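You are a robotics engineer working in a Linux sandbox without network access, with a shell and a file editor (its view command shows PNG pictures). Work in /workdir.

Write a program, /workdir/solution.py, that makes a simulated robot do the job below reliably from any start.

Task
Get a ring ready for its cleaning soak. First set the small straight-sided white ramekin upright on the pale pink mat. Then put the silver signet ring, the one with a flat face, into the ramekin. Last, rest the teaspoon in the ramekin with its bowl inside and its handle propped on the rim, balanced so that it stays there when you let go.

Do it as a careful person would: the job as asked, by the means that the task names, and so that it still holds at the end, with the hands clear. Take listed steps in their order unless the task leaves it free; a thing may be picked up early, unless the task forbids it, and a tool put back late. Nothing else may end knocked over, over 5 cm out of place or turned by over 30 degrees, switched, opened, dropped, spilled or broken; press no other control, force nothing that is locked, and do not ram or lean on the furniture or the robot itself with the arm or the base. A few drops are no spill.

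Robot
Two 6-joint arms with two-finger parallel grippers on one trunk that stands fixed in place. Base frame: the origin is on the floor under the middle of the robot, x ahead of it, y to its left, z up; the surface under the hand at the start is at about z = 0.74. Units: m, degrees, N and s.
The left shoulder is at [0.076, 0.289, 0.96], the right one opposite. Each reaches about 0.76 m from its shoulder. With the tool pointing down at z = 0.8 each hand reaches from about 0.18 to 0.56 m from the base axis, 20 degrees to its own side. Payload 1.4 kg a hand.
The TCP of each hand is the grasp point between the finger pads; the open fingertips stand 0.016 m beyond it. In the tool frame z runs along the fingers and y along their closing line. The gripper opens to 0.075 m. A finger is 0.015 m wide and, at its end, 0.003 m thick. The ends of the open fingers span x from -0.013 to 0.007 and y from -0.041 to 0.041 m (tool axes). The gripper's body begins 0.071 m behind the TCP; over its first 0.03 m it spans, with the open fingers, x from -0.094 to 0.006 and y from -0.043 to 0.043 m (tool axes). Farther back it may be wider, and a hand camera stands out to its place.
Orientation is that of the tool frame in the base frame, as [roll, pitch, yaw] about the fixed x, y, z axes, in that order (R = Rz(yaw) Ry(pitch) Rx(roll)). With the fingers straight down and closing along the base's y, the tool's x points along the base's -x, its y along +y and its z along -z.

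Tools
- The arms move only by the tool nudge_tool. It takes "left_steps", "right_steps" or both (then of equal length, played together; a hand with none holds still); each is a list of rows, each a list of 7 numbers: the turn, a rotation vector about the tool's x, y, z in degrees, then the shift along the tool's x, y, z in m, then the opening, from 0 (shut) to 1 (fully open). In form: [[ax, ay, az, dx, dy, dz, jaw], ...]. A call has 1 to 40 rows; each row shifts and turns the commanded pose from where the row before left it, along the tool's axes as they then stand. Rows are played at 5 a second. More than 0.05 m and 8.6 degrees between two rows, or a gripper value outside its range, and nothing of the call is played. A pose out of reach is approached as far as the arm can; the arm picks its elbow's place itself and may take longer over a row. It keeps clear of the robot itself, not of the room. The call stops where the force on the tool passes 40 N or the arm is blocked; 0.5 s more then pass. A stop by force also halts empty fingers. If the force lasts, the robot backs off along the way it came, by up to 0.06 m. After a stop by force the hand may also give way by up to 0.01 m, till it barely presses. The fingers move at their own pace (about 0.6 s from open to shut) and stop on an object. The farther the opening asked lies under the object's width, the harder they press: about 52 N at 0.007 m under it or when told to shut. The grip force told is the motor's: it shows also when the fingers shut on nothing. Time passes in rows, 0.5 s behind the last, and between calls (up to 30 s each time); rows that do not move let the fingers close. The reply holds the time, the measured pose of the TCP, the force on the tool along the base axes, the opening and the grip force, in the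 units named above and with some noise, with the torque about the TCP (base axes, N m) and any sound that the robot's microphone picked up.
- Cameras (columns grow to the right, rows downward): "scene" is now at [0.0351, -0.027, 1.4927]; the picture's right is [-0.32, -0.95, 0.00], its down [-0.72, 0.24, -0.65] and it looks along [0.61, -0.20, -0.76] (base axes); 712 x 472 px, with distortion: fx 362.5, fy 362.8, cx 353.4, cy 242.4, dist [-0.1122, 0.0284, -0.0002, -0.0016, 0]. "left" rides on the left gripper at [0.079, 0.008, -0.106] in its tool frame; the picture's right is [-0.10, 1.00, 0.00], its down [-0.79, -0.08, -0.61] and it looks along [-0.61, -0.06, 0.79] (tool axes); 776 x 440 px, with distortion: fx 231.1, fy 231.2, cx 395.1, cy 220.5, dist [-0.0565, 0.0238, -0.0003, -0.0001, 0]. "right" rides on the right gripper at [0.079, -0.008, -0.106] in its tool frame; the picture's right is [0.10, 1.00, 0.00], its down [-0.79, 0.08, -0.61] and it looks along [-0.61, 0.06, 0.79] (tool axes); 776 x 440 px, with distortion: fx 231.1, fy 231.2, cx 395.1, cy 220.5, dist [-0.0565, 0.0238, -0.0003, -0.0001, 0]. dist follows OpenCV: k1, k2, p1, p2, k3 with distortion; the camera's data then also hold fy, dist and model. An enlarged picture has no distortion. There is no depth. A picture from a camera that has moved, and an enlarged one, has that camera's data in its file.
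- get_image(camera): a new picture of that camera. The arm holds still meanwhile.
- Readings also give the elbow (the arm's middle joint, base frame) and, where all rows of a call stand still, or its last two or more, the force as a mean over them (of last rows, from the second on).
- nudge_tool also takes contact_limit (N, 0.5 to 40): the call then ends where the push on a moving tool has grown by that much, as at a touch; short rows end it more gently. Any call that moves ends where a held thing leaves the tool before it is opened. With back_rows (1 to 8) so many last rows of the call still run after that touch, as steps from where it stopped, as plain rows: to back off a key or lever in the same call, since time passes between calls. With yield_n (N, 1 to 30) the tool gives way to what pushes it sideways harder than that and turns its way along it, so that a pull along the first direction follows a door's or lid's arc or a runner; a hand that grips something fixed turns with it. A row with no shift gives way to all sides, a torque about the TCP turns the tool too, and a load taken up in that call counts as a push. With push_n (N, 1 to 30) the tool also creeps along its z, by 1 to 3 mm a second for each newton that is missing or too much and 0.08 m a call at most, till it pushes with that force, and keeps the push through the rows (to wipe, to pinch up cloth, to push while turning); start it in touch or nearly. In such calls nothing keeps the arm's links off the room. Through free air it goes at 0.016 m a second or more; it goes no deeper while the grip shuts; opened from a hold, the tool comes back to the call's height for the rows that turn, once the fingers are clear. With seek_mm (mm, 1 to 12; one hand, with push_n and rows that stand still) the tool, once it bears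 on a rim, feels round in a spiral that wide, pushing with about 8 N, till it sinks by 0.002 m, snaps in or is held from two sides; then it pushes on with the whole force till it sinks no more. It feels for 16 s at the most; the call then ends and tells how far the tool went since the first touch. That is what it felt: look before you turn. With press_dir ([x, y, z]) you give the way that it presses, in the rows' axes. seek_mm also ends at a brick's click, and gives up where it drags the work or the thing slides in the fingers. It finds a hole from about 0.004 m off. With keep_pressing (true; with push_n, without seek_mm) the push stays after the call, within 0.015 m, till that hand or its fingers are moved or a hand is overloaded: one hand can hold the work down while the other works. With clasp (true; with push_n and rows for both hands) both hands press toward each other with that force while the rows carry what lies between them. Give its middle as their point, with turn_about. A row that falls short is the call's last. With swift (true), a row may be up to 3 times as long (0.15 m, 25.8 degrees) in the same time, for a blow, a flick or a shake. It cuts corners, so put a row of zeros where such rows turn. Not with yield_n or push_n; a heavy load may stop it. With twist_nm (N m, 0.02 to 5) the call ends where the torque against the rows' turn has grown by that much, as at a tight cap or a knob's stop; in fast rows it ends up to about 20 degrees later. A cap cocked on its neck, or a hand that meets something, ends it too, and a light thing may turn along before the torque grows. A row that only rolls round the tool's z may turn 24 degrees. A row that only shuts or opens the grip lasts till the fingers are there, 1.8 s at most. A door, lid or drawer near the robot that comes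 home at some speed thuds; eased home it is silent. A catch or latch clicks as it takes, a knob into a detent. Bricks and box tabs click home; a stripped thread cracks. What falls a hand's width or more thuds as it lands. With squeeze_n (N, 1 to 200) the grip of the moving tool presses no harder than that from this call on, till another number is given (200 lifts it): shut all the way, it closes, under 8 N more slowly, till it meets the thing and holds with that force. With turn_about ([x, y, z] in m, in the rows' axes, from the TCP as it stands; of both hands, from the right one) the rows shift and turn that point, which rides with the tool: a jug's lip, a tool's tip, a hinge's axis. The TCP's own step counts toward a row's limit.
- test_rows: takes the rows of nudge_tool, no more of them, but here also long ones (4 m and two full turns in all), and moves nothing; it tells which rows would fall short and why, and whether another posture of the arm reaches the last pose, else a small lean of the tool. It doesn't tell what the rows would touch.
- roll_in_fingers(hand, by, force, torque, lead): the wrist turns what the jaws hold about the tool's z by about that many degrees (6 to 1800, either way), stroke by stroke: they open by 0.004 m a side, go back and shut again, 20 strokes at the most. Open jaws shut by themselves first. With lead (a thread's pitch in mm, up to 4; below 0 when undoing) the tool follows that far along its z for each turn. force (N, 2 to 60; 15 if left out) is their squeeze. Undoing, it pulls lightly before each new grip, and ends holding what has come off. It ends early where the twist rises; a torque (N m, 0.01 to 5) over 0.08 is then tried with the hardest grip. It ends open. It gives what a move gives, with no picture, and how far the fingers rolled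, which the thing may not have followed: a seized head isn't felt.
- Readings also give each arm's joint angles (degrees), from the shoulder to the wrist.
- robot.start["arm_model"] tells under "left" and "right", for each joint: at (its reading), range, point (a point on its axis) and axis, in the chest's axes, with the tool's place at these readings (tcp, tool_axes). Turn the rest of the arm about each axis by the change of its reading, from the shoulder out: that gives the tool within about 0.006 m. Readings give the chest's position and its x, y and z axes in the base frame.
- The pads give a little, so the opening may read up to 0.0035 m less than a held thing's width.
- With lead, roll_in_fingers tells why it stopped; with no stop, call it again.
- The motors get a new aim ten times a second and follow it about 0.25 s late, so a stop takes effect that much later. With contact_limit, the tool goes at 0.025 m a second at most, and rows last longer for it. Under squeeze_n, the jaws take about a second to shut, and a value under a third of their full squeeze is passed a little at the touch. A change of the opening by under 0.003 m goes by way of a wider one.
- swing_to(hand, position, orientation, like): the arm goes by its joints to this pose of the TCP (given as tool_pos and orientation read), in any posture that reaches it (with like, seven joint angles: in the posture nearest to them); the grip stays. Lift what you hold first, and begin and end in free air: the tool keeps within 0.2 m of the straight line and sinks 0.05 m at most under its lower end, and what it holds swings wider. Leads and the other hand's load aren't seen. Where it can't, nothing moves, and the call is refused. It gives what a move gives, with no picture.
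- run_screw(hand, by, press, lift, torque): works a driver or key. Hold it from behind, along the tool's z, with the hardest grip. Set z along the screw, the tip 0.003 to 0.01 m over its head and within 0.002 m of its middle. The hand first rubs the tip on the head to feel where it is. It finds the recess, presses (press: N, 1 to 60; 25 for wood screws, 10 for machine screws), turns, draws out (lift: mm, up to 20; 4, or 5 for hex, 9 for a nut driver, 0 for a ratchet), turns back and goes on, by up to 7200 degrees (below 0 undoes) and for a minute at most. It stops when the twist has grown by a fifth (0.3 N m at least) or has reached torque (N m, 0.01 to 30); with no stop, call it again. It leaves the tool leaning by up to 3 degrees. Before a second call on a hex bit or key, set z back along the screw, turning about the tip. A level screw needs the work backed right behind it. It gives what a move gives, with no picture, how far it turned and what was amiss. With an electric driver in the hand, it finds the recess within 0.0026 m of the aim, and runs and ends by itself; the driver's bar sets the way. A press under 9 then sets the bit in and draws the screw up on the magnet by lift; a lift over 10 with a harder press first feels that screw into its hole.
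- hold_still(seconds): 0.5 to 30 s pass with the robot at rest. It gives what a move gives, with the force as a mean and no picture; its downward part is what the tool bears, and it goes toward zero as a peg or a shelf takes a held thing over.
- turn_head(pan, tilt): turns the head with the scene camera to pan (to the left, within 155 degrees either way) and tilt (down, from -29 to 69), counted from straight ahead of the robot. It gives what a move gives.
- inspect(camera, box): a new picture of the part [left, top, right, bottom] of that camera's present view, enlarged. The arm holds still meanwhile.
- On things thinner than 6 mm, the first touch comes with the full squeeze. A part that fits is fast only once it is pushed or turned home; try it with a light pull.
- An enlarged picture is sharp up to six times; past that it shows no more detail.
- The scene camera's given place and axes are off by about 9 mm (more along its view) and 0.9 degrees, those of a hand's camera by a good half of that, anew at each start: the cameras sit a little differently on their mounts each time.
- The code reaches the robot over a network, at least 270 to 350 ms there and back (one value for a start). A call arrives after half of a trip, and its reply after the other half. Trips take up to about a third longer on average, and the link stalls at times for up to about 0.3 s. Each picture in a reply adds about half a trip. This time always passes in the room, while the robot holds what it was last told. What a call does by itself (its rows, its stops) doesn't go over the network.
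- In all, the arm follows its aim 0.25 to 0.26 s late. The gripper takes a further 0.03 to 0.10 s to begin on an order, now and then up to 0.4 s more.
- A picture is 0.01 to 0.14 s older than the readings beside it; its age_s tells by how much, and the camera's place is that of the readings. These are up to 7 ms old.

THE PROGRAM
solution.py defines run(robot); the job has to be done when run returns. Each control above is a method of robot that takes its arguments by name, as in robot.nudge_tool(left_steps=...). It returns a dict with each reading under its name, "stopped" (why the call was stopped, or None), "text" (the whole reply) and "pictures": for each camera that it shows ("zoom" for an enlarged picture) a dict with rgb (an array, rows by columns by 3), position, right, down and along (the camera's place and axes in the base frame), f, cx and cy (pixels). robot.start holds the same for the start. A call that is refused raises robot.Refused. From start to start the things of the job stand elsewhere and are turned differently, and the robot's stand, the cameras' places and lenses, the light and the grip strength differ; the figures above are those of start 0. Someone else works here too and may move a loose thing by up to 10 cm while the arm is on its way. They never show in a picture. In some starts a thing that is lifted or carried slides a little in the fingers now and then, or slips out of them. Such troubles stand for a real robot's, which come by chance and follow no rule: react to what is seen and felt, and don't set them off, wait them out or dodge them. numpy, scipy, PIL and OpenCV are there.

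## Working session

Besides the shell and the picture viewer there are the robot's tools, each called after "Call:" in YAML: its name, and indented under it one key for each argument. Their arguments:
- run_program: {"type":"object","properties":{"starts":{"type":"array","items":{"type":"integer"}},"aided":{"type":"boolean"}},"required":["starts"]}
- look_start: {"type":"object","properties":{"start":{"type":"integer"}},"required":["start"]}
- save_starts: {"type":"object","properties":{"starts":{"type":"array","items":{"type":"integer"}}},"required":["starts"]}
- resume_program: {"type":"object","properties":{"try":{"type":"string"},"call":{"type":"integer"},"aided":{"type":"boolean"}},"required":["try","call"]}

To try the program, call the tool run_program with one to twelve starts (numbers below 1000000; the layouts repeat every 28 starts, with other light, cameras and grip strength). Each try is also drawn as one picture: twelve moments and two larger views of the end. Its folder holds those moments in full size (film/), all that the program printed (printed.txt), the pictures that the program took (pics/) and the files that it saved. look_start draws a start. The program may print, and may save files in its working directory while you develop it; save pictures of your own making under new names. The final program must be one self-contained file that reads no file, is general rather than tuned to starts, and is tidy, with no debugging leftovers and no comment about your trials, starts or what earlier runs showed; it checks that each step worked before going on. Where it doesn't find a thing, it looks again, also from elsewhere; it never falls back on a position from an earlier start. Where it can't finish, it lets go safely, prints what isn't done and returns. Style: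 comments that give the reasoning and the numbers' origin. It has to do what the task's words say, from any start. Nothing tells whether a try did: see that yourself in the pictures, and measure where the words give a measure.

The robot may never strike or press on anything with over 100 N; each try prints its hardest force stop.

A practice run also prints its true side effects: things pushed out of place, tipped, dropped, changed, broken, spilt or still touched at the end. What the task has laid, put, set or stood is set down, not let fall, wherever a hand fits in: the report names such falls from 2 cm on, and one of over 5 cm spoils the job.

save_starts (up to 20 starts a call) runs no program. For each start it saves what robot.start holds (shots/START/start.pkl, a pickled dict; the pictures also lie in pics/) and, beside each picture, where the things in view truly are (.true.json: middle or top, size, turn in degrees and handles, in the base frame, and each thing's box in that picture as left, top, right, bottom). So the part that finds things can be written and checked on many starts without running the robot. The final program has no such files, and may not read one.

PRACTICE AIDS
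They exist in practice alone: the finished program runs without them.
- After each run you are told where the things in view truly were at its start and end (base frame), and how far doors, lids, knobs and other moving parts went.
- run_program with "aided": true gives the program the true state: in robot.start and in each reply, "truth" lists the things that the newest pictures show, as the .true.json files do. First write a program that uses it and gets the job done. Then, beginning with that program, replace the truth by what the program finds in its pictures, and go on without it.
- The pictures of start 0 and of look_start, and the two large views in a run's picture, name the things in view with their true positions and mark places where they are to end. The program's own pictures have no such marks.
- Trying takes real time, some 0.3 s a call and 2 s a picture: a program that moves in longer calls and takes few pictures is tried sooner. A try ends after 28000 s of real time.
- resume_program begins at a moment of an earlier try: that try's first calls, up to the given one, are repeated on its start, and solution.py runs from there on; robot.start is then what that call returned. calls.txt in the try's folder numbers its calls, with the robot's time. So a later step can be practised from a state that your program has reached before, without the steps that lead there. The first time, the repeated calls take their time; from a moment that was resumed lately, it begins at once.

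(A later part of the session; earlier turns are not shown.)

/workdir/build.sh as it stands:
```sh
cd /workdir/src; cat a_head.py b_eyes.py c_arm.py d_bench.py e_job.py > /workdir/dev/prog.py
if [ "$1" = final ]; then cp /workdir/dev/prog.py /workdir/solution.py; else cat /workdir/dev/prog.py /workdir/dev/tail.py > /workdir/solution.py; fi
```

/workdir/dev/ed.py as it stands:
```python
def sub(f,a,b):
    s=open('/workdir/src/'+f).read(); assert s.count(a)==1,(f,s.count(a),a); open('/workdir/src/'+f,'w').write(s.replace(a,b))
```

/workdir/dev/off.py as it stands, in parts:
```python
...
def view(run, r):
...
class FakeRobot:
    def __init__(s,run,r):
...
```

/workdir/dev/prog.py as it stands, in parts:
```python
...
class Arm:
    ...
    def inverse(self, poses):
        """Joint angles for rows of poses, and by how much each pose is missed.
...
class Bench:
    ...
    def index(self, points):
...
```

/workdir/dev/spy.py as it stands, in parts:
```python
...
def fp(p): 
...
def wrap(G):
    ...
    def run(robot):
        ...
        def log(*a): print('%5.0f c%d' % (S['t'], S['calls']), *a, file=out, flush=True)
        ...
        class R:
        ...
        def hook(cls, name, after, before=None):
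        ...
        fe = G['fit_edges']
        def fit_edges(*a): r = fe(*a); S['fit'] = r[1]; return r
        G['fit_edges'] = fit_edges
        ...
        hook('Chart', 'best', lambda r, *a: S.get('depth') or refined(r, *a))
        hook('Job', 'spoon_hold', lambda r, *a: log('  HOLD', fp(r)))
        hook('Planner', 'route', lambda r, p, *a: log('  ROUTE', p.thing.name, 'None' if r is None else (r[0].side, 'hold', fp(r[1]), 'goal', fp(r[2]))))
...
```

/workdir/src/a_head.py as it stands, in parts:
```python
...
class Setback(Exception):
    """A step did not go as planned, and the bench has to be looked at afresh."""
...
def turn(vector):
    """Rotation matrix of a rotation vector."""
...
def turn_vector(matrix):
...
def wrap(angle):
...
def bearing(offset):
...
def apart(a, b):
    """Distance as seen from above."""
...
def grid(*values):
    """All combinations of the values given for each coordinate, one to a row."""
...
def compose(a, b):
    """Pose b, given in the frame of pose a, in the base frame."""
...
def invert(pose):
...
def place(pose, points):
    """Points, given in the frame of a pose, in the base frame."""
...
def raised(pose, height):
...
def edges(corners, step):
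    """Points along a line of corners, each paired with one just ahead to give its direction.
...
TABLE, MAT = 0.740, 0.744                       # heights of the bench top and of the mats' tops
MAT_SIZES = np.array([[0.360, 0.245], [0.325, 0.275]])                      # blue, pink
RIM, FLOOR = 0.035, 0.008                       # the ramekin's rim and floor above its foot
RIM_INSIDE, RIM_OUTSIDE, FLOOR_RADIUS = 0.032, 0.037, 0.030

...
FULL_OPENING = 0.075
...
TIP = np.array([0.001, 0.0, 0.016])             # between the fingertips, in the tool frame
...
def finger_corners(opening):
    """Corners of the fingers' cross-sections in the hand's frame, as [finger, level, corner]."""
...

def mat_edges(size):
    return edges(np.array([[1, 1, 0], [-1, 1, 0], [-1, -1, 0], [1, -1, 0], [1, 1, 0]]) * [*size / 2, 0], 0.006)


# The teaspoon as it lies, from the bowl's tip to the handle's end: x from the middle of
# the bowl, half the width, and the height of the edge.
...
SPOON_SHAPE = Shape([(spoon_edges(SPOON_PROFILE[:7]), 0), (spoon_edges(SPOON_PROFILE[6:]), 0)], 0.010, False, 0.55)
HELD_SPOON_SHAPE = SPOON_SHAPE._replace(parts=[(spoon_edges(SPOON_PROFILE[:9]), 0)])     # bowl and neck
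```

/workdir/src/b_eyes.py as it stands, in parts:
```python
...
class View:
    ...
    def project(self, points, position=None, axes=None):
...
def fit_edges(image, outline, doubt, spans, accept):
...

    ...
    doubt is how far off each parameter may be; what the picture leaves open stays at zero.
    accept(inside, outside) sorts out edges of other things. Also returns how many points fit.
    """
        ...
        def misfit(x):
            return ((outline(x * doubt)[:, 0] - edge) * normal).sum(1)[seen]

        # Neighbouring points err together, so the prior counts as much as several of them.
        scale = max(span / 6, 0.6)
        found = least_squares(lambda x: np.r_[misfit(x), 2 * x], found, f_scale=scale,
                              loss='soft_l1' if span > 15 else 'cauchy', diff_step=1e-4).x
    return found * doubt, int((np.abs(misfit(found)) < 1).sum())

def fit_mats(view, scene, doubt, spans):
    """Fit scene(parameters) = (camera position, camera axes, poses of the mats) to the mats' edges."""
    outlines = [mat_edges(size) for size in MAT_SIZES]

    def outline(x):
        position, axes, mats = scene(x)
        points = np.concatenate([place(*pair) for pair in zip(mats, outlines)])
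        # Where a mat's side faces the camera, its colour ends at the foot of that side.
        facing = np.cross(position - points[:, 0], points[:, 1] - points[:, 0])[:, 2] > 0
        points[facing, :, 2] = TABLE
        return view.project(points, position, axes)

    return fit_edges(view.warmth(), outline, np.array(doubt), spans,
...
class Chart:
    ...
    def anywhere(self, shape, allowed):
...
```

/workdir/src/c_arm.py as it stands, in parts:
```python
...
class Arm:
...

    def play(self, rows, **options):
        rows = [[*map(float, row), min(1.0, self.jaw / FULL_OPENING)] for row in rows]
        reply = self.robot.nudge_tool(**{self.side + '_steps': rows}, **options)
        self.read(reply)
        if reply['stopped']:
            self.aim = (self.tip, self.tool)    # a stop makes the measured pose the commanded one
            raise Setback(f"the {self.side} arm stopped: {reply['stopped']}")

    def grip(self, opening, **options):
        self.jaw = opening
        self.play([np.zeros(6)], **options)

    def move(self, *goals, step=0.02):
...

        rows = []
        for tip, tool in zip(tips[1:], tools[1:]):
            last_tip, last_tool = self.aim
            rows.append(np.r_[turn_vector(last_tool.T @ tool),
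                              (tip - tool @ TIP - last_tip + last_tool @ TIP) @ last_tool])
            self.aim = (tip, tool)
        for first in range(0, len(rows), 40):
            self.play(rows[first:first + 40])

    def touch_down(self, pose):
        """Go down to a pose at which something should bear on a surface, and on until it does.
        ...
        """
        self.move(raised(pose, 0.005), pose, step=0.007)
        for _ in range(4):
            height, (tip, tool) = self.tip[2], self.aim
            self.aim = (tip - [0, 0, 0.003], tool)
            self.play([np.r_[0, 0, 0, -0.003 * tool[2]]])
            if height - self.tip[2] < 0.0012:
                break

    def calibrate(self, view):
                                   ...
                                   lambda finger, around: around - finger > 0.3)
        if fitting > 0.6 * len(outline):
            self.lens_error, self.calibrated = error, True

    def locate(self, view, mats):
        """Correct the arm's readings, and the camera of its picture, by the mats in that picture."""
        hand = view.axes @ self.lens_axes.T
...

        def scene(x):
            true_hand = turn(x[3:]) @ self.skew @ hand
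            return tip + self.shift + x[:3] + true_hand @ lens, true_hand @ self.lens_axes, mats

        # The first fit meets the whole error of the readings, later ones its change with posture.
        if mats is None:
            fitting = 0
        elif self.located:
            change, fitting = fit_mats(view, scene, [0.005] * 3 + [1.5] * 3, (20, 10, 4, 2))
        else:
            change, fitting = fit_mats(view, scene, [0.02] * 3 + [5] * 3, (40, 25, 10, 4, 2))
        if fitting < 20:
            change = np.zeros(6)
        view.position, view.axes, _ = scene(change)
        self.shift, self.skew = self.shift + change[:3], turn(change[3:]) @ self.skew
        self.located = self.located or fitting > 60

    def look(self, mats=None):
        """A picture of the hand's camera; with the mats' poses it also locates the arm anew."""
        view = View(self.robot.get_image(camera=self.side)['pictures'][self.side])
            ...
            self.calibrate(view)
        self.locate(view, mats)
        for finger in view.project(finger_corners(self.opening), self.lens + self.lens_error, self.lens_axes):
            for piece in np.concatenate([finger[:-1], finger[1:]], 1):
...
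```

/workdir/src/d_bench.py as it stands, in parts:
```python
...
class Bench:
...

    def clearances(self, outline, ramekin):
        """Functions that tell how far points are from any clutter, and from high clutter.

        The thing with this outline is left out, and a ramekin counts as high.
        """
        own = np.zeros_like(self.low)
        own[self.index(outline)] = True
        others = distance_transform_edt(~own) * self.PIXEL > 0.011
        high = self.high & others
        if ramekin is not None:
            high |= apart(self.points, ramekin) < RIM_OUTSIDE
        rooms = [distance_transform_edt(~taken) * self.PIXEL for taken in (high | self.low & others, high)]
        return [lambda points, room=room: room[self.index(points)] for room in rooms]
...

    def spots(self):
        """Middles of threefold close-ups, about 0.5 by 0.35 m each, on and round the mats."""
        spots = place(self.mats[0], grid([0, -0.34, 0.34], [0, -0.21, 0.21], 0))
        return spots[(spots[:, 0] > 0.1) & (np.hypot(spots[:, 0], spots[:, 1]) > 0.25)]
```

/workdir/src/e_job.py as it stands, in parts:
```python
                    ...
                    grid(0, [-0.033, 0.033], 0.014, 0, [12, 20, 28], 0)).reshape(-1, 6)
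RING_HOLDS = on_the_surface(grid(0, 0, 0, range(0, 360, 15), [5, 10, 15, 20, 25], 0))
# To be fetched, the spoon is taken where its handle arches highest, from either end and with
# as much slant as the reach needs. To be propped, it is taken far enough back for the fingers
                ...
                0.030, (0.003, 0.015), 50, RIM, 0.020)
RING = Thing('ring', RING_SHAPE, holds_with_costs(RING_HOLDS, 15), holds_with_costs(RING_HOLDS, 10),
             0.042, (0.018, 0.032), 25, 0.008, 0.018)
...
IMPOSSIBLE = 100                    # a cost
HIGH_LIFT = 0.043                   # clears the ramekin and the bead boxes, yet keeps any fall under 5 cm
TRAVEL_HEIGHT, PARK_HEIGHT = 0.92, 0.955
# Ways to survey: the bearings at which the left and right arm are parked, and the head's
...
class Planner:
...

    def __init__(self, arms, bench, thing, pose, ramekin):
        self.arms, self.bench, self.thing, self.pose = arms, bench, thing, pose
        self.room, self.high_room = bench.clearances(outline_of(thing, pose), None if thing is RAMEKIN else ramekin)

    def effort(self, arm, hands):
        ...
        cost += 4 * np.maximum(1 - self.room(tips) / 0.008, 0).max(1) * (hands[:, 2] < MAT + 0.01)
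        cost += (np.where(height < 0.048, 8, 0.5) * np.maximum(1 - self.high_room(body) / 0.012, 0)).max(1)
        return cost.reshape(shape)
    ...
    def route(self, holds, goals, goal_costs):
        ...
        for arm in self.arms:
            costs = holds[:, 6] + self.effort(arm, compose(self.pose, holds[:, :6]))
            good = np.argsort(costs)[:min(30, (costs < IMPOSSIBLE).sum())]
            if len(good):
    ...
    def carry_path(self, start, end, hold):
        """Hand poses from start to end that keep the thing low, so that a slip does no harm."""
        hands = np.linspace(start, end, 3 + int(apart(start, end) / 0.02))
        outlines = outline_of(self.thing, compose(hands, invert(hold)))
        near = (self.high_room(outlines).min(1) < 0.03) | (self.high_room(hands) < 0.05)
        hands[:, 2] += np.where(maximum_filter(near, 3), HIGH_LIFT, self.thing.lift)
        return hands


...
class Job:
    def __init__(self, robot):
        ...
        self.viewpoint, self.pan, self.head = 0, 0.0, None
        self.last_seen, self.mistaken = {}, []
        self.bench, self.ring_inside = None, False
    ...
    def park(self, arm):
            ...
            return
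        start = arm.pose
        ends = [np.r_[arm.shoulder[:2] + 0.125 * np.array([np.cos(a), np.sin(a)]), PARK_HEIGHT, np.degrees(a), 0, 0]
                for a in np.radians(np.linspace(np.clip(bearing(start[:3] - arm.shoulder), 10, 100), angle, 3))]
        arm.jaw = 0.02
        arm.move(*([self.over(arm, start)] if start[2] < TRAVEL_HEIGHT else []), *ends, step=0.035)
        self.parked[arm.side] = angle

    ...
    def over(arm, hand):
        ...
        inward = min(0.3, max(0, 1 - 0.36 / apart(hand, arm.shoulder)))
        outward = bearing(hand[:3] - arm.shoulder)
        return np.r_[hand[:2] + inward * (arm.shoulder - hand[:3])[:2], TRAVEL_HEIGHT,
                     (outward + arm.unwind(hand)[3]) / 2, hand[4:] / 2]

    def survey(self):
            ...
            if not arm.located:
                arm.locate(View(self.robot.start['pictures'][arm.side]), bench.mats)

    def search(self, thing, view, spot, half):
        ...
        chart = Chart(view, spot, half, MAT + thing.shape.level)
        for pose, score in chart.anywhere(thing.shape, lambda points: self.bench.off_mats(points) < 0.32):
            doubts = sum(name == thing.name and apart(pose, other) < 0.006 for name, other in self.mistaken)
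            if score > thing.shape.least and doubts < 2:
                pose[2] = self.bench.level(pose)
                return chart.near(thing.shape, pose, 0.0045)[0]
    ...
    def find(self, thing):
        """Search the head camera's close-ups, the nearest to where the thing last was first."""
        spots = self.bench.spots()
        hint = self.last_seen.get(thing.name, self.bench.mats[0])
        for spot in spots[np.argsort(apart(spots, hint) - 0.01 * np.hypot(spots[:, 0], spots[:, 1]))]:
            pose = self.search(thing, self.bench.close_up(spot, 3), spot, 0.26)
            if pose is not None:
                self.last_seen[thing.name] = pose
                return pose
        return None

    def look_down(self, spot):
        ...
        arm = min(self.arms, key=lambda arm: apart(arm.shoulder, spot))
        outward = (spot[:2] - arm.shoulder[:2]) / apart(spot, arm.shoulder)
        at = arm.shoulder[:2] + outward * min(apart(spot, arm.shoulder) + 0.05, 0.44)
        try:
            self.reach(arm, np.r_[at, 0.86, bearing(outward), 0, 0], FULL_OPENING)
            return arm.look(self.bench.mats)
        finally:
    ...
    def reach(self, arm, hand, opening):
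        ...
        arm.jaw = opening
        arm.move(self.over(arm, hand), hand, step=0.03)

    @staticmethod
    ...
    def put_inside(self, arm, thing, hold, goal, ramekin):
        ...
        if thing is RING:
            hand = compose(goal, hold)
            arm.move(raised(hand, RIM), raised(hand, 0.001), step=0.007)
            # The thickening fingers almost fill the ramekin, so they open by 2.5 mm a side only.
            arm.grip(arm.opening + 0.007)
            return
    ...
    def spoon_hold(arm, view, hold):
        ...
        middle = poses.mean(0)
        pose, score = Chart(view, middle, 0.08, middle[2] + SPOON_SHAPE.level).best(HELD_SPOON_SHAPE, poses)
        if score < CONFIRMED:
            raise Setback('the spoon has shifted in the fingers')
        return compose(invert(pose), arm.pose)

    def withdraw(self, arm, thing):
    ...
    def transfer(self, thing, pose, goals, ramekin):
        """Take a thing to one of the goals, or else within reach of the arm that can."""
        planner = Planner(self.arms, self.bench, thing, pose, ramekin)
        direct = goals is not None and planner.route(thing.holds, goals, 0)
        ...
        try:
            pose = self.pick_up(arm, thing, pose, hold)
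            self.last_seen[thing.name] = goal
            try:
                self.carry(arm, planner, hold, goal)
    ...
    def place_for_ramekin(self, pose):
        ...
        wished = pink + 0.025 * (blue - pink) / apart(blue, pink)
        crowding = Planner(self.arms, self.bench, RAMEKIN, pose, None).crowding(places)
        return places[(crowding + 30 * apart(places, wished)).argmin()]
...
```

```bash
cd /workdir; python3 - <<'E'
import sys; sys.path.insert(0,'dev')
from ed import sub
# ---- landmarks
sub('b_eyes.py',"Also returns how many points fit.","Also returns which points fit.")
sub('b_eyes.py',"""            return ((outline(x * doubt)[:, 0] - edge) * normal).sum(1)[seen]
""","""            return ((outline(x * doubt)[:, 0] - edge) * normal).sum(1)
""")
sub('b_eyes.py',"np.r_[misfit(x), 2 * x]","np.r_[misfit(x)[seen], 2 * x]")
sub('b_eyes.py',"return found * doubt, int((np.abs(misfit(found)) < 1).sum())","return found * doubt, seen & (np.abs(misfit(found)) < 1)")
sub('b_eyes.py','''    """Fit scene(parameters) = (camera position, camera axes, poses of the mats) to the mats' edges."""
    outlines = [mat_edges(size) for size in MAT_SIZES]

    def outline(x):
        position, axes, mats = scene(x)
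        points = np.concatenate([place(*pair) for pair in zip(mats, outlines)])
        # Where a mat's side faces the camera, its colour ends at the foot of that side.
        facing = np.cross(position - points[:, 0], points[:, 1] - points[:, 0])[:, 2] > 0
        points[facing, :, 2] = TABLE
        return view.project(points, position, axes)
''','''    """Fit scene(parameters) = (camera position, camera axes, outline of the mats) to the picture."""
    def outline(x):
        position, axes, points = scene(x)
        # Where a mat's side faces the camera, its colour ends at the foot of that side.
        facing = np.cross(position - points[:, 0], points[:, 1] - points[:, 0])[:, 2] > 0
        return view.project(points - facing[:, None, None] * [0, 0, MAT - TABLE], position, axes)
''')
sub('c_arm.py',"if fitting > 0.6 * len(outline):","if fitting.mean() > 0.6:")
sub('c_arm.py','''    def locate(self, view, mats):
        """Correct the arm's readings, and the camera of its picture, by the mats in that picture."""''','''    def locate(self, view, landmarks):
        """Correct the arm's readings by the landmarks, if any, and with them the picture's camera."""''')
sub('c_arm.py',"true_hand @ self.lens_axes, mats","true_hand @ self.lens_axes, landmarks")
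sub('c_arm.py','''        # The first fit meets the whole error of the readings, later ones its change with posture.
        if mats is None:
            fitting = 0
        elif self.located:
            change, fitting = fit_mats(view, scene, [0.005] * 3 + [1.5] * 3, (20, 10, 4, 2))
        else:
            change, fitting = fit_mats(view, scene, [0.02] * 3 + [5] * 3, (40, 25, 10, 4, 2))
        if fitting < 20:
            change = np.zeros(6)
        view.position, view.axes, _ = scene(change)
        self.shift, self.skew = self.shift + change[:3], turn(change[3:]) @ self.skew
        self.located = self.located or fitting > 60

    def look(self, mats=None):
        """A picture of the hand's camera; with the mats' poses it also locates the arm anew."""''','''        if landmarks is not None:
            # The first fit meets the whole error of the readings, later ones its change with posture.
            doubt, spans = ((0.005, 1.5), (20, 10, 4, 2)) if self.located else ((0.02, 5), (40, 25, 10, 4, 2))
            change, fitting = fit_mats(view, scene, np.repeat(doubt, 3), spans)
            if fitting.sum() > 40:      # a quarter of a metre of edge
                self.shift, self.skew = self.shift + change[:3], turn(change[3:]) @ self.skew
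                self.located = True
        view.position, view.axes, _ = scene(np.zeros(6))

    def look(self, landmarks=None):
        """A picture of the hand's camera. Given the landmarks, it also locates the arm anew."""''')
sub('c_arm.py',"        self.locate(view, mats)\n","        self.locate(view, landmarks)\n")
sub('d_bench.py','''        def scene(x):
            mats = rough.copy()
            mats[:, [0, 1, 3]] += x[:6].reshape(2, 3)
            return view.position + [0, 0, x[6]], turn([x[7], x[8], 0]) @ self.told_axes, mats

        change, fitting = fit_mats(view, scene, [0.05, 0.05, 10] * 2 + [0.03, 3, 3], (10, 5, 3, 2))
        view.position, view.axes, self.mats = scene(change)
        self.trusted = fitting > 240            # of 400 points; one mat alone gives at most 200
''','''        def mats(x):
            return rough + x[:6].reshape(2, 3) @ np.eye(6)[[0, 1, 3]]

        def scene(x):
            return (view.position + [0, 0, x[6]], turn([x[7], x[8], 0]) @ self.told_axes,
                    np.concatenate([place(*pair) for pair in zip(mats(x), MAT_OUTLINES)]))

        change, fitting = fit_mats(view, scene, [0.05, 0.05, 10] * 2 + [0.03, 3, 3], (10, 5, 3, 2))
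        view.position, view.axes, outline = scene(change)
        # A mat may reach under the robot's plate, so only edges really seen serve as landmarks.
        self.mats, self.landmarks = mats(change), outline[fitting]
        self.trusted = fitting.sum() > 230      # of 400 points; one mat alone gives at most 200
''')
sub('a_head.py','''def mat_edges(size):
    return edges(np.array([[1, 1, 0], [-1, 1, 0], [-1, -1, 0], [1, -1, 0], [1, 1, 0]]) * [*size / 2, 0], 0.006)


''','')
sub('a_head.py',"""# blue, pink
""","""# blue, pink
MAT_OUTLINES = [edges([(x, y, 0), (-x, y, 0), (-x, -y, 0), (x, -y, 0), (x, y, 0)], 0.006) for x, y in MAT_SIZES / 2]
""")
sub('d_bench.py','''    def spots(self):
        """Middles of threefold close-ups, about 0.5 by 0.35 m each, on and round the mats."""
        spots = place(self.mats[0], grid([0, -0.34, 0.34], [0, -0.21, 0.21], 0))
        return spots[(spots[:, 0] > 0.1) & (np.hypot(spots[:, 0], spots[:, 1]) > 0.25)]''','''    def spots(self, first):
        """Middles for threefold close-ups, each about 0.35 by 0.5 m, outward from the first."""
        spots = grid([0.3, 0.48, 0.66], np.arange(-0.6, 0.61, 0.3), MAT)
        spots = spots[(self.off_mats(spots) < 0.32) & (apart(spots, first) > 0.05)]
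        return [first, *spots[np.argsort(apart(spots, first))]]''')
s=open('src/e_job.py').read()
s=s.replace("look(self.bench.mats)","look(self.bench.landmarks)").replace("[arm.side]), bench.mats)","[arm.side]), bench.landmarks)")
open('src/e_job.py','w').write(s)
# ---- play / move / touch
sub('c_arm.py','''    def play(self, rows, **options):
        rows = [[*map(float, row), min(1.0, self.jaw / FULL_OPENING)] for row in rows]
        reply = self.robot.nudge_tool(**{self.side + '_steps': rows}, **options)
        self.read(reply)
        if reply['stopped']:
            self.aim = (self.tip, self.tool)    # a stop makes the measured pose the commanded one
            raise Setback(f"the {self.side} arm stopped: {reply['stopped']}")

    def grip(self, opening, **options):
        self.jaw = opening
        self.play([np.zeros(6)], **options)
''','''    def play(self, aims, **options):
        """Command a row for each aim, which is a (tip, tool frame) as the readings would give it."""
        rows = []
        for (last_tip, last_tool), (tip, tool) in zip([self.aim, *aims], aims):
            shift = (tip - tool @ TIP - last_tip + last_tool @ TIP) @ last_tool
            rows.append(np.r_[turn_vector(last_tool.T @ tool), shift, min(1, self.jaw / FULL_OPENING)].tolist())
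        reply = self.robot.nudge_tool(**{self.side + '_steps': rows}, **options)
        self.read(reply)
        self.aim = aims[-1]
        if reply['stopped'] or 'out of reach' in reply['text']:
            self.aim = (self.tip, self.tool)    # a call that ends early leaves the command there
            raise Setback(f"the {self.side} arm stopped ({reply['stopped'] or 'out of reach'})")

    def grip(self, opening, **options):
        self.jaw = opening
        self.play([self.aim], **options)

    def nudge(self, offset):
        self.play([(self.aim[0] + offset, self.aim[1])])
''')
sub('c_arm.py','''
        rows = []
        for tip, tool in zip(tips[1:], tools[1:]):
            last_tip, last_tool = self.aim
            rows.append(np.r_[turn_vector(last_tool.T @ tool),
                              (tip - tool @ TIP - last_tip + last_tool @ TIP) @ last_tool])
            self.aim = (tip, tool)
        for first in range(0, len(rows), 40):
            self.play(rows[first:first + 40])
''','''        aims = list(zip(tips, tools))
        for first in range(1, len(aims), 40):
            self.play(aims[first:first + 40])

    def swing(self, goal):
        """Go to a pose on a spiral round the shoulder, which a straight line might graze."""
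        ends = self.unwind([self.pose, goal])
        way = np.linspace(*ends, 6)
        offsets = ends[:, :3] - self.shoulder
        radius, angle = np.linspace(*apart(ends, self.shoulder), 6), np.radians(np.linspace(*bearing(offsets), 6))
        way[:, :2] = self.shoulder[:2] + radius[:, None] * np.c_[np.cos(angle), np.sin(angle)]
        self.move(*way[1:], step=0.035)

    def settle(self, pose):
        """Work off what friction has left of the sideways error, down to 1.5 mm."""
        for _ in range(3):
            if apart(self.pose, pose) > 0.0015:
                self.nudge(np.r_[(pose - self.pose)[:2], 0].clip(-0.006, 0.006))
''')
sub('c_arm.py','''        self.move(raised(pose, 0.005), pose, step=0.007)
        for _ in range(4):
            height, (tip, tool) = self.tip[2], self.aim
            self.aim = (tip - [0, 0, 0.003], tool)
            self.play([np.r_[0, 0, 0, -0.003 * tool[2]]])
            if height - self.tip[2] < 0.0012:
                break
''','''        self.move(raised(pose, 0.012), raised(pose, 0.006), step=0.007)
        self.settle(pose)
        self.nudge([0, 0, min(pose[2] - self.pose[2], -0.003)])
        for _ in range(4):
            height = self.tip[2]
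            self.nudge([0, 0, -0.003])
            if height - self.tip[2] < 0.001:
                break
''')
# ---- travel
sub('e_job.py','''        start = arm.pose
        ends = [np.r_[arm.shoulder[:2] + 0.125 * np.array([np.cos(a), np.sin(a)]), PARK_HEIGHT, np.degrees(a), 0, 0]
                for a in np.radians(np.linspace(np.clip(bearing(start[:3] - arm.shoulder), 10, 100), angle, 3))]
        arm.jaw = 0.02
        arm.move(*([self.over(arm, start)] if start[2] < TRAVEL_HEIGHT else []), *ends, step=0.035)
''','''        if arm.pose[2] < TRAVEL_HEIGHT - 0.01:
            arm.move(self.over(arm, arm.pose), step=0.03)
        arm.jaw = 0.02
        arm.swing(compose(np.r_[arm.shoulder[:2], PARK_HEIGHT, angle, 0, 0], np.r_[0.125, np.zeros(5)]))
''')
sub('e_job.py','''        outward = bearing(hand[:3] - arm.shoulder)
        return np.r_[hand[:2] + inward * (arm.shoulder - hand[:3])[:2], TRAVEL_HEIGHT,
                     (outward + arm.unwind(hand)[3]) / 2, hand[4:] / 2]''','''        return np.r_[hand[:2] + inward * (arm.shoulder - hand[:3])[:2], TRAVEL_HEIGHT, hand[3], hand[4:] / 2]''')
sub('e_job.py',"        arm.move(self.over(arm, hand), hand, step=0.03)\n","        arm.swing(self.over(arm, hand))\n        arm.move(hand, step=0.025)\n")
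sub('e_job.py','''        outward = (spot[:2] - arm.shoulder[:2]) / apart(spot, arm.shoulder)
        at = arm.shoulder[:2] + outward * min(apart(spot, arm.shoulder) + 0.05, 0.44)
        try:
            self.reach(arm, np.r_[at, 0.86, bearing(outward), 0, 0], FULL_OPENING)
''','''        outward = np.r_[arm.shoulder[:2], 0.88, np.clip(bearing(spot[:3] - arm.shoulder), -50, 50), 0, 0]
        distance = np.clip(apart(spot, arm.shoulder) + 0.05, 0.25, 0.44)
        try:
            self.reach(arm, compose(outward, np.r_[distance, np.zeros(5)]), FULL_OPENING)
''')
sub('e_job.py','''        spots = self.bench.spots()
        hint = self.last_seen.get(thing.name, self.bench.mats[0])
        for spot in spots[np.argsort(apart(spots, hint) - 0.01 * np.hypot(spots[:, 0], spots[:, 1]))]:
''','''        for spot in self.bench.spots(self.last_seen.get(thing.name, self.bench.mats[0])):
''')
sub('e_job.py','''        for pose, score in chart.anywhere(thing.shape, lambda points: self.bench.off_mats(points) < 0.32):
            doubts = sum(name == thing.name and apart(pose, other) < 0.006 for name, other in self.mistaken)
            if score > thing.shape.least and doubts < 2:
''','''        for pose, score in chart.anywhere(thing.shape, lambda points: self.bench.off_mats(points) < 0.35):
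            doubts = sum(name == thing.name and apart(pose, other) < 0.006 for name, other in self.mistaken)
            if score - 0.05 * doubts > thing.shape.least:
''')
# ---- planner
sub('e_job.py','''RING_HOLDS = on_the_surface(grid(0, 0, 0, range(0, 360, 15), [5, 10, 15, 20, 25], 0))
''','''# A tilted fingertip is low at its front corner only, and would ride over the ring's thin
# band elsewhere. So the hand stands forward by 1 mm for each 6 degrees of tilt.
RING_HOLDS = on_the_surface(np.concatenate(
    [compose(grid(0, 0, 0, range(0, 360, 15), 0, 0), np.array([tilt / 6000, 0, 0, 0, tilt, 0]))
     for tilt in range(0, 30, 5)]))
''')
sub('e_job.py',"holds_with_costs(RING_HOLDS, 15), holds_with_costs(RING_HOLDS, 10),","holds_with_costs(RING_HOLDS, 5), holds_with_costs(RING_HOLDS, 5),")
sub('e_job.py','''    def __init__(self, arms, bench, thing, pose, ramekin):
        self.arms, self.bench, self.thing, self.pose = arms, bench, thing, pose
''','''    def __init__(self, job, thing, pose, ramekin):
        self.arms, self.bench, self.failed, self.thing, self.pose = job.arms, job.bench, job.failed, thing, pose
        bench = job.bench
''')
sub('e_job.py','''            costs = holds[:, 6] + self.effort(arm, compose(self.pose, holds[:, :6]))
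''','''            hands = compose(self.pose, holds[:, :6])
            costs = holds[:, 6] + self.effort(arm, hands)
            for failed in self.failed:          # what has not worked is tried another way
                costs += (apart(hands, failed) < 0.01) & (np.abs(wrap(hands - failed)[:, 3:]).max(1) < 8)
''')
sub('e_job.py','''        """Hand poses from start to end that keep the thing low, so that a slip does no harm."""
        hands = np.linspace(start, end, 3 + int(apart(start, end) / 0.02))
        outlines = outline_of(self.thing, compose(hands, invert(hold)))
        near = (self.high_room(outlines).min(1) < 0.03) | (self.high_room(hands) < 0.05)
        hands[:, 2] += np.where(maximum_filter(near, 3), HIGH_LIFT, self.thing.lift)
        return hands
''','''        """Hand poses from start to end: low, so that a slip does no harm, and bent round high clutter."""
        share = np.linspace(0, 1, 5 + int(apart(start, end) / 0.02))[:, None]
        bends = np.array([0, 0.04, 0.08, 0.12])
        paths = start + share * (end - start) + np.sin(np.pi * share) * grid(-bends, 0, 0, 0, 0, 0)[:, None]
        load = np.r_[outline_of(self.thing, invert(hold)), finger_corners(0.02)[:, :3].reshape(-1, 3)]
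        near = maximum_filter(self.high_room(place(paths, load)).min(-1) < 0.015, (1, 3))
        best = (near.sum(1) + 10 * bends).argmin()
        hands, lift = paths[best], np.where(near[best], CLUTTER_LIFT, self.thing.lift)
        if self.ramekin is not None:
            close = apart(place(hands, load), self.ramekin).min(-1) < RIM_OUTSIDE + 0.03
            lift = np.maximum(lift, maximum_filter(close, 3) * RAMEKIN_LIFT)
        hands[:, 2] += lift
        return hands
''')
sub('e_job.py','''        bench = job.bench
        self.room, self.high_room = bench.clearances(outline_of(thing, pose), None if thing is RAMEKIN else ramekin)
''','''        self.ramekin = None if thing is RAMEKIN else ramekin
        self.any_room, self.high_room = self.bench.clearances(outline_of(thing, pose), ramekin)

    def room(self, points, high_only=False):
        """How far points are from clutter and from the ramekin."""
        room = (self.high_room if high_only else self.any_room)(points)
        return room if self.ramekin is None else np.minimum(room, apart(points, self.ramekin) - RIM_OUTSIDE).clip(0)
''')
sub('e_job.py',"np.maximum(1 - self.high_room(body) / 0.012, 0)","np.maximum(1 - self.room(body, True) / 0.012, 0)")
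sub('d_bench.py','''    def clearances(self, outline, ramekin):
        """Functions that tell how far points are from any clutter, and from high clutter.

        The thing with this outline is left out, and a ramekin counts as high.
        """''','''    def clearances(self, outline, ramekin):
        """Functions that tell how far points are from any clutter, and from high clutter.

        The thing with this outline and the ramekin are no clutter.
        """''')
sub('d_bench.py','''        others = distance_transform_edt(~own) * self.PIXEL > 0.011
        high = self.high & others
        if ramekin is not None:
            high |= apart(self.points, ramekin) < RIM_OUTSIDE
''','''        others = (distance_transform_edt(~own) * self.PIXEL > 0.011) & (apart(self.points, ramekin) > 0.055)
        high = self.high & others
''')
sub('e_job.py',"HIGH_LIFT = 0.043                   # clears the ramekin and the bead boxes, yet keeps any fall under 5 cm\n",
"""# The soft arm sags by up to 10 mm on its way. Over the ramekin, that leaves 10 mm above the rim
# and keeps any fall into it under 5 cm; it leaves 20 mm above the 40 mm high bead boxes.
RAMEKIN_LIFT, CLUTTER_LIFT = 0.046, 0.070
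""")
sub('e_job.py',"Planner(self.arms, self.bench, thing, pose, ramekin)","Planner(self, thing, pose, ramekin)")
sub('e_job.py',"Planner(self.arms, self.bench, RAMEKIN, pose, None)","Planner(self, RAMEKIN, pose, pose)")
sub('e_job.py',"self.last_seen, self.mistaken = {}, []","self.last_seen, self.mistaken, self.failed = {}, [], []")
sub('e_job.py','''        try:
            pose = self.pick_up(arm, thing, pose, hold)
''','''        try:
            self.failed.append(compose(pose, hold))
            pose = self.pick_up(arm, thing, pose, hold)
''')
sub('e_job.py','''                    self.last_seen[thing.name] = pose
                raise
''','''                    self.last_seen[thing.name] = pose
                raise
            self.failed.pop()
''')
sub('e_job.py','''            hand = compose(goal, hold)
            arm.move(raised(hand, RIM), raised(hand, 0.001), step=0.007)
            # The thickening fingers almost fill the ramekin, so they open by 2.5 mm a side only.
''','''            # At the rim the thickening fingers almost fill the ramekin. So it is they that are
            # centred in it, and they open by 3 mm a side only.
            hand = compose(goal, hold)
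            hand[:2] += (goal[:3] - place(hand, finger_corners(arm.opening)[:, 2]).mean((0, 1)))[:2]
            arm.move(raised(hand, RIM), raised(hand, 0.018), step=0.007)
            arm.settle(hand)
            arm.nudge([0, 0, hand[2] + 0.001 - arm.pose[2]])
''')
sub('e_job.py','''        pose, score = Chart(view, middle, 0.08, middle[2] + SPOON_SHAPE.level).best(HELD_SPOON_SHAPE, poses)
        if score < CONFIRMED:
            raise Setback('the spoon has shifted in the fingers')
        return compose(invert(pose), arm.pose)
''','''        scores = Chart(view, middle, 0.08, middle[2] + SPOON_SHAPE.level).score(HELD_SPOON_SHAPE, poses)
        # A droop looks much like a slide, and is the rarer of the two.
        best = (scores - 0.008 * np.abs(slips[:, 4]) - 3 * np.abs(slips[:, 0])).argmax()
        if scores[best] < CONFIRMED:
            raise Setback('the spoon has shifted in the fingers')
        return compose(invert(poses[best]), arm.pose)
''')
s=open('dev/spy.py').read()
s=s.replace("S['fit'] = r[1]; return r","S['fit'] = int(r[1].sum()); return r")
s=s.replace("hook('Job', 'spoon_hold', lambda r, *a: log('  HOLD', fp(r)))","""def held(r, a, v, h):
            log('  HOLD', fp(r)); p = G['compose'](a.pose, G['invert'](r)); rec[-1].setdefault('fits', []).append(('spoon1', p, 0, G['place'](p, G['HELD_SPOON_SHAPE'].parts[0][0][:, 0])))
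        hook('Job', 'spoon_hold', held)
        hook('Arm', 'settle', lambda r, a, p: log('  settled err', fp(a.pose - a.unwind(p))))
        hook('Planner', 'carry_path', lambda r, p, s, e, h: log('  PATH bend', round((np.linspace(s, e, len(r)) - r)[:, 0].max(), 2), 'lifts', *((r - np.linspace(s, e, len(r)))[:, 2] * 1e3).round().astype(int)))""")
open('dev/spy.py','w').write(s)
E
bash build.sh; cat > /tmp/t.py <<'E'
import sys; sys.path.insert(0,'/workdir/dev')
from off import *
for run,n in (('014_start9',25),('014_start0',26),('014_start26',38)):
    r=load(run)[n]; v=view(run,r)
    class A: pose=r['cam'][2]
    print(P.Job.spoon_hold(A,v,np.array([.064,0,0,0,0,0])))
sys.path.insert(0,'/workdir')
from tools_truth import things
import inspect; print(inspect.getsource(things))
E
python3 /tmp/t.py
```

```text
[ 0.062  -0.      0.0001  0.9976 -3.9994  0.0698]
[ 0.066  0.001 -0.     1.    -0.     0.   ]
[0.066 0.    0.    1.    0.    0.   ]
def things(s):
    d={}
    for c in ['scene','left','right']:
        for t in json.load(open(f'shots/{s}/pics/000_{c}.true.json'))['things']:
            d.setdefault((t['name'],tuple(t['centre'])),t)
    return list(d.values())
```

```bash
cd /workdir; cat > /tmp/t.py <<'E'
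import sys; sys.path.insert(0,'/workdir/dev'); sys.path.insert(0,'/workdir')
from off import *
from tools_truth import things
for s in range(28):
    T={t['name']:t for t in things(s)}
    g=lambda n: '(%.3f %.3f %4.0f)'%(*T[n]['centre'][:2],T[n].get('yaw',0)) if n in T else 'None'
    print(s,'pink',g('pink bead mat'),'ram',g('bead dish'),'ring',g('silver signet ring'),'spoon',g('bead spoon'))
E
python3 /tmp/t.py
```

```text
0 pink (0.438 -0.298   89) ram (0.469 -0.054   84) ring (0.428 0.150  -99) spoon (0.668 0.096  158)
1 pink (0.388 -0.198   89) ram (0.384 0.099  -41) ring (0.441 0.195 -146) spoon (0.568 0.166  -10)
2 pink (0.388 -0.248   89) ram (0.427 -0.029  173) ring (0.438 0.044 -180) spoon (0.645 0.119 -123)
3 pink (0.388 -0.248   89) ram (0.343 0.054  -61) ring (0.385 0.119 -108) spoon (0.591 0.106  -15)
4 pink (0.388 -0.248   89) ram (0.422 -0.005  104) ring (0.458 0.078 -104) spoon (0.605 0.121  -90)
5 pink (0.438 -0.298   88) ram (0.460 -0.035 -166) ring (0.423 0.105   56) spoon (0.659 0.081  -81)
6 pink (0.414 0.064  133) ram (0.219 0.201  152) ring (0.224 0.336 -143) spoon (0.342 0.564 -137)
7 pink (0.388 -0.298   88) ram (0.407 -0.024  169) ring (0.440 0.053  156) spoon (0.626 0.082  -60)
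8 pink (0.388 -0.198   88) ram (0.341 0.130  -70) ring (0.376 0.075   91) spoon (0.556 0.164 -118)
9 pink (0.388 -0.248   89) ram (0.425 -0.019   25) ring (0.379 0.100  -44) spoon (0.588 0.096  160)
10 pink (0.388 -0.198   89) ram (0.412 0.028 -141) ring (0.419 0.137    8) spoon (0.616 0.184  -52)
11 pink (0.388 -0.248   88) ram (0.343 0.053   42) ring (0.439 0.089 -144) spoon (0.614 0.093   11)
12 pink (0.388 -0.248   89) ram (0.390 0.004 -136) ring (0.401 0.127  -78) spoon (0.599 0.124 -143)
13 pink (0.438 -0.198   88) ram (0.447 0.034 -153) ring (0.427 0.121  143) spoon (0.602 0.178 -140)
14 pink (0.388 -0.198   88) ram (0.450 0.126  178) ring (0.376 0.095  -51) spoon (0.575 0.176  123)
15 pink (0.388 -0.248   89) ram (0.434 -0.014   17) ring (0.396 0.126  171) spoon (0.567 0.111  139)
16 pink (0.338 -0.248   88) ram (0.333 0.038 -164) ring (0.377 0.143   53) spoon (0.631 0.128 -155)
17 pink (0.388 -0.298   88) ram (0.412 -0.034 -164) ring (0.374 0.078  101) spoon (0.662 0.095 -171)
18 pink (0.388 -0.198   89) ram (0.382 0.020   90) ring (0.421 0.092  112) spoon (0.628 0.143   -2)
19 pink (0.338 -0.248   89) ram (0.355 -0.014 -103) ring (0.407 0.143   84) spoon (0.589 0.145 -130)
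20 pink (0.388 -0.198   88) ram (0.393 0.029  108) ring (0.401 0.119  -66) spoon (0.612 0.219  135)
21 pink (0.438 -0.248   89) ram (0.393 0.045  -17) ring (0.478 0.043  165) spoon (0.618 0.135   95)
22 pink (0.338 -0.248   89) ram (0.401 0.014   88) ring (0.317 0.164   -9) spoon (0.544 0.152  101)
23 pink (0.438 -0.298   88) ram (0.432 -0.080   90) ring (0.504 -0.027  -46) spoon (0.581 0.221  -83)
24 pink (0.388 -0.198   88) ram (0.419 0.051    3) ring (0.378 0.160 -116) spoon (0.577 0.232  162)
25 pink (0.388 -0.198   88) ram (0.386 0.056  135) ring (0.370 0.194  159) spoon (0.578 0.209 -101)
26 pink (0.368 -0.204  179) ram (0.343 0.061  -56) ring (0.448 0.122  153) spoon (0.658 0.159   30)
27 pink (0.388 -0.198   89) ram (0.320 0.032  -71) ring (0.411 0.117    1) spoon (0.560 0.151  156)
```

```bash
cd /workdir; cat > dev/plan_test.py <<'E'
import sys,time; sys.path.insert(0,'/workdir/dev'); sys.path.insert(0,'/workdir')
from off import *
from spy import fp
class Rb: start=pickle.load(open('/workdir/shots/9/start.pkl','rb'))
job=P.Job(Rb)
run='014_start9'; R=load(run)
def mk(dx,dy,n=20):
    r=dict(R[n]); r['pic']=dict(r['pic']); r['pic']['position']=np.array(r['pic']['position'])+[dx,dy,0]
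    return bench(run,r)
all_ways=P.grid(0,0,0,range(0,360,15),0,0)
def wipe(b,ram):
    # take the old spoon out of the maps
    sp=np.array([.3801,-.133,.744,340,0,0])+ram-[.39,-.231,.744,0,0,0]
    own=np.zeros_like(b.low); own[b.index(P.outline_of(P.SPOON,sp))]=True
    m=P.distance_transform_edt(~own)*b.PIXEL<0.012; b.low&=~m; b.high&=~m
def plan(thing,pose,ram):
    pl=P.Planner(job,thing,pose,ram)
    goals={'spoon':P.compose(ram+all_ways,P.PROPPED),'ring':P.raised(ram,P.FLOOR)+all_ways}[thing.name]
    d=pl.route(thing.holds,goals,0); return ('D',d) if d else ('A',pl.lay_aside(goals[0]))
E
cat > /tmp/t.py <<'E'
import sys; sys.path.insert(0,'/workdir/dev')
from plan_test import *
b=mk(0.05,-0.05,12); job.bench=b; ram=np.array([.44,-.281,.744,0,0,0])
own=np.zeros_like(b.low); own[b.index(P.outline_of(P.SPOON,np.array([.6004,.058,.74,340,0,0])))]=True
m=P.distance_transform_edt(~own)*b.PIXEL<0.014; b.high&=~m
# reach only: can the left arm take the spoon with its centre here?
arm=job.arms[0]
for y in (0.06,0.14,0.22):
  for x in (0.62,0.66,0.70,0.73,0.76):
    row=[]
    for h in range(0,360,30):
        pose=P.compose(np.array([x,y,.74,h,0,0]),np.array([-.046,0,0,0,0,0]))
        pl=P.Planner(job,P.SPOON,pose,ram) if h==0 else pl
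        pl.high_room=pl.any_room=lambda p:np.ones(p.shape[:-1])
        H=P.SPOON.fetch_holds; c=H[:,6]+pl.effort(arm,P.compose(pose,H[:,:6])); i=c.argmin()
        row.append('  ---  ' if c[i]>=100 else '%3d/%3d'%(H[i,4],H[i,5]))
    print(x,y,'r=%.2f'%P.apart([x,y],arm.shoulder),' '.join(row))
E
time python3 /tmp/t.py
```

```text
0.62 0.06 r=0.61  35/  0  15/-24  10/-24  10/ 24  35/  0  30/  0  35/  0  20/-18  10/-24  10/ 24  40/  0  35/  0
0.66 0.06 r=0.65  40/ -6  30/-24  10/-30  15/ 30  40/ 12  40/  0  40/  0  20/-30  10/-30  15/ 30  40/ 12  40/  0
0.7 0.06 r=0.68   ---    35/-30   ---    35/ 30  35/ 30   ---    40/-18  35/-30   ---    35/ 30  35/ 30   ---  
0.73 0.06 r=0.71   ---     ---     ---     ---     ---     ---     ---     ---     ---     ---     ---     ---  
0.76 0.06 r=0.74   ---     ---     ---     ---     ---     ---     ---     ---     ---     ---     ---     ---  
0.62 0.14 r=0.58  30/  0  35/  0  10/-18  10/ 18  30/  0  25/  0  25/  0  25/ -6  10/-18  10/ 18  35/  0  30/  0
0.66 0.14 r=0.62  35/  0  40/ -6  10/-24  10/ 24  40/  6  35/  0  35/  0  40/ -6  10/-24  10/ 24  40/  6  35/  0
0.7 0.14 r=0.66  40/-12  40/-18  25/-30  20/ 30  40/ 18  40/  6  40/ -6  40/-18  20/-30  20/ 30  35/ 24  40/ 12
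0.73 0.14 r=0.69   ---    35/-30   ---     ---    35/ 30   ---     ---    35/-30   ---     ---    35/ 30   ---  
0.76 0.14 r=0.72   ---     ---     ---     ---     ---     ---     ---     ---     ---     ---     ---     ---  
0.62 0.22 r=0.57  25/  0  25/  0  10/-12  10/ 12  20/  6  20/  0  20/  0  25/  0  10/-12  10/ 12  15/ 12  25/  0
0.66 0.22 r=0.61  35/  0  40/  0  10/-24  10/ 24  20/ 18  30/  0  30/  0  35/  0  10/-24  10/ 24  20/ 18  35/  0
0.7 0.22 r=0.65  40/  0  40/-12  15/-30  10/ 30  20/ 30  40/  0  40/  0  40/-12  15/-30  10/ 30  30/ 24  40/  6
0.73 0.22 r=0.67   ---    35/-30  35/-30   ---    30/ 30  40/ 18  40/-18  40/-18  35/-30   ---    35/ 30  40/ 18
0.76 0.22 r=0.70   ---     ---     ---     ---     ---     ---     ---     ---     ---     ---     ---     ---  
real	0m6.992s
user	0m7.003s
sys	0m0.160s
```

```bash
cd /workdir; cat > /tmp/t.py <<'E'
import sys; sys.path.insert(0,'/workdir/dev')
from plan_test import *
job.bench=b=mk(0,0,12); ram=np.array([.39,-.231,.744,0,0,0])
pose=np.array([.5534,.1162,.74,340,0,0]); t=time.time(); k,(a,h,g)=plan(P.SPOON,pose,ram); print(k,a.side,fp(h),fp(g),time.time()-t)
pl=P.Planner(job,P.SPOON,pose,ram); path=pl.carry_path(P.compose(pose,h),a.unwind(P.compose(g,h)),h); print((path[:,:3]*1e3).round().T)
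for p in ([.4,.13],[.44,.195],[.37,.194],[.5,-.03],[.317,.164]):
    t=time.time(); k,(a,h,g)=plan(P.RING,np.r_[p,.744,0,0,0],ram); print(p,k,a.side,fp(h),fp(g),time.time()-t)
R6=load('014_start6'); job.bench=b=bench('014_start6',R6[0]); print(len(b.landmarks), np.array([s[:2] for s in b.spots(b.mats[0])]).T)
ram=np.array([.217,.221,.744,0,0,0]); g=job.place_for_ramekin(ram); pl=P.Planner(job,P.RAMEKIN,ram,ram); a,h,g=pl.route(P.RAMEKIN.holds,g+all_ways,0); print(a.side,fp(h),fp(g))
ram=g*[1,1,1,0,0,0]
k,(a,h,g)=plan(P.RING,np.array([.222,.356,.744,0,0,0]),ram); print(k,a.side,fp(h),fp(g))
k,(a,h,g)=plan(P.SPOON,P.compose(np.array([.34,.584,.74,43,0,0]),np.array([-.046,0,0,0,0,0])),ram); print(k,a.side,fp(h),fp(g))
E
time python3 /tmp/t.py
```

```text
A left (50.0 0.0 2.5 | 0 25 0) (385.0 89.0 744.0 | 300 0 0) 0.5947563648223877
[[600. 557. 515. 477. 443. 415. 393. 379. 371. 370. 374. 384. 396. 410.]
 [ 99.  95.  91.  87.  83.  79.  74.  70.  66.  62.  58.  54.  50.  46.]
 [813. 813. 813. 761. 762. 762. 762. 763. 763. 763. 764. 764. 764. 765.]]
[0.4, 0.13] D right (2.4 2.4 2.1 | 45 20 0) (390.0 -231.0 752.0 | 330 0 0) 0.1930861473083496
[0.44, 0.195] A left (0.7 -0.4 0.5 | -30 5 0) (430.0 9.0 744.0 | 20 0 0) 0.594353199005127
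[0.37, 0.194] D right (2.1 3.6 2.5 | 60 25 0) (390.0 -231.0 752.0 | 315 0 0) 0.1513662338256836
[0.5, -0.03] D right (0.0 3.3 2.1 | 90 20 0) (390.0 -231.0 752.0 | 285 0 0) 0.18565917015075684
[0.317, 0.164] D right (0.0 3.3 2.1 | 90 20 0) (390.0 -231.0 752.0 | 285 0 0) 0.19721651077270508
275 [[ 0.1304  0.3     0.3     0.48    0.3     0.48    0.48    0.66    0.3     0.66    0.48    0.66  ]
 [ 0.2397  0.3     0.      0.3     0.6     0.      0.6     0.3    -0.3     0.     -0.3    -0.3   ]]
right (33.0 -0.0 14.0 | 90 20 0) (391.7 94.4 744.0 | 315 0 0)Traceback (most recent call last):
  File "/tmp/t.py", line 11, in <module>
    k,(a,h,g)=plan(P.RING,np.array([.222,.356,.744,0,0,0]),ram); print(k,a.side,fp(h),fp(g))
      ^^^^^^^
TypeError: cannot unpack non-iterable NoneType object

real	0m4.473s
user	0m4.486s
sys	0m0.151s
```

```bash
cd /workdir; cat > /tmp/t.py <<'E'
import sys; sys.path.insert(0,'/workdir/dev')
from plan_test import *
R6=load('014_start6'); job.bench=b=bench('014_start6',R6[0]); ram=np.array([.392,.094,.744,0,0,0])
pose=np.array([.222,.356,.744,0,0,0]); arm=job.arms[0]; print(arm.limits.T)
H=P.RING.holds; H=H[(H[:,4].round()==5)|(H[:,4].round()==20)]
hands=P.compose(pose,H[:,:6]); ang,miss=arm.inverse(hands)
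body=P.place(hands,np.r_[P.finger_corners(.042)[:,1:].reshape(-1,3),P.CAMERA_BOX])
for h,a,m,bd in list(zip(hands,ang,miss,body))[::2]: print(fp(h),a.round(),round(m,3),bd[bd[:,2]<.91][:,0].min().round(3))
import json; print([ (k,v) for k,v in pickle.load(open('/workdir/shots/6/start.pkl','rb')).items() if 'pos' in k or 'head' in k or 'joint' in k])
E
time python3 /tmp/t.py
```

```text
[[-148.  -88.    2.  -88.    2. -118.]
 [ 173.  118.  175.   88.  178.  118.]]
(222.8 356.0 744.5 | -0 5 0) [-16.  10. 153.  12.  89. -16.] 0.0 0.105
(222.7 356.4 744.5 | 30 5 0) [-21.  10. 153.  12.  91.   9.] 0.0 0.106
(222.4 356.7 744.5 | 60 5 0) [-25.   9. 154.  13.  93.  35.] 0.0 0.138
(222.0 356.8 744.5 | 90 5 0) [-28.   7. 156.  14.  94.  62.] 0.0 0.171
(221.6 356.7 744.5 | 120 5 0) [-29.   5. 159.  16.  95.  91.] 0.0 0.134
(221.3 356.4 744.5 | 150 5 0) [-27.   3. 161.  18.  94. 118.] 0.016 0.12
(221.2 356.0 744.5 | 180 5 0) [-26.  -0. 164.  20.  92. 118.] 0.128 0.134
(221.3 355.6 744.5 | -150 5 0) [ -12.   -1.  165.   20.   89. -118.] 0.157 0.12
(221.6 355.3 744.5 | -120 5 0) [ -11.    2.  162.   19.   86. -118.] 0.047 0.134
(222.0 355.2 744.5 | -90 5 0) [ -9.   4. 160.  17.  85. -99.] 0.0 0.171
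(222.4 355.3 744.5 | -60 5 0) [-10.   7. 157.  15.  85. -70.] 0.0 0.138
(222.7 355.6 744.5 | -30 5 0) [-12.   9. 155.  13.  87. -42.] 0.0 0.106
(225.3 356.0 746.1 | -0 20 0) [-21.  -2. 167.  -4.  83. -20.] 0.0 0.075
(224.9 357.7 746.1 | 30 20 0) [-18.  -2. 167.  -5.  94.  11.] 0.0 0.08
(223.7 358.9 746.1 | 60 20 0) [-15.  -1. 165.   1. 104.  43.] 0.0 0.123
(222.0 359.3 746.1 | 90 20 0) [-14.   3. 161.  12. 109.  76.] 0.0 0.171
(220.3 358.9 746.1 | 120 20 0) [-14.   7. 156.  23. 109. 107.] 0.0 0.146
(219.1 357.7 746.1 | 150 20 0) [-16.  10. 152.  32. 104. 118.] 0.064 0.142
(218.7 356.0 746.1 | 180 20 0) [-21.  11. 151.  37.  97. 118.] 0.152 0.159
(219.1 354.3 746.1 | -150 20 0) [ -16.   10.  151.   38.   85. -118.] 0.174 0.142
(220.3 353.1 746.1 | -120 20 -0) [ -21.   11.  151.   34.   78. -118.] 0.089 0.146
(222.0 352.7 746.1 | -90 20 0) [ -24.    8.  154.   26.   72. -115.] 0.0 0.171
(223.7 353.1 746.1 | -60 20 0) [-25.   4. 159.  15.  70. -84.] 0.0 0.123
(224.9 354.3 746.1 | -30 20 0) [-23.   0. 164.   4.  74. -52.] 0.0 0.08
[('left_tool_pos', [0.2891, 0.3341, 0.9907]), ('left_joint angles', [-6.8, 0.4, 0.0, 101.7, 77.6, 90.4, -7.3]), ('right_tool_pos', [0.2723, 0.0248, 0.9706]), ('right_joint angles', [51.9, 32.7, 0.0, 64.5, 82.6, 90.3, 51.6]), ('chest position', [-0.0001, 0.0, 0.96]), ('head pan, tilt', [34.0, 68.8])]
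real	0m1.283s
user	0m1.376s
sys	0m0.086s
```

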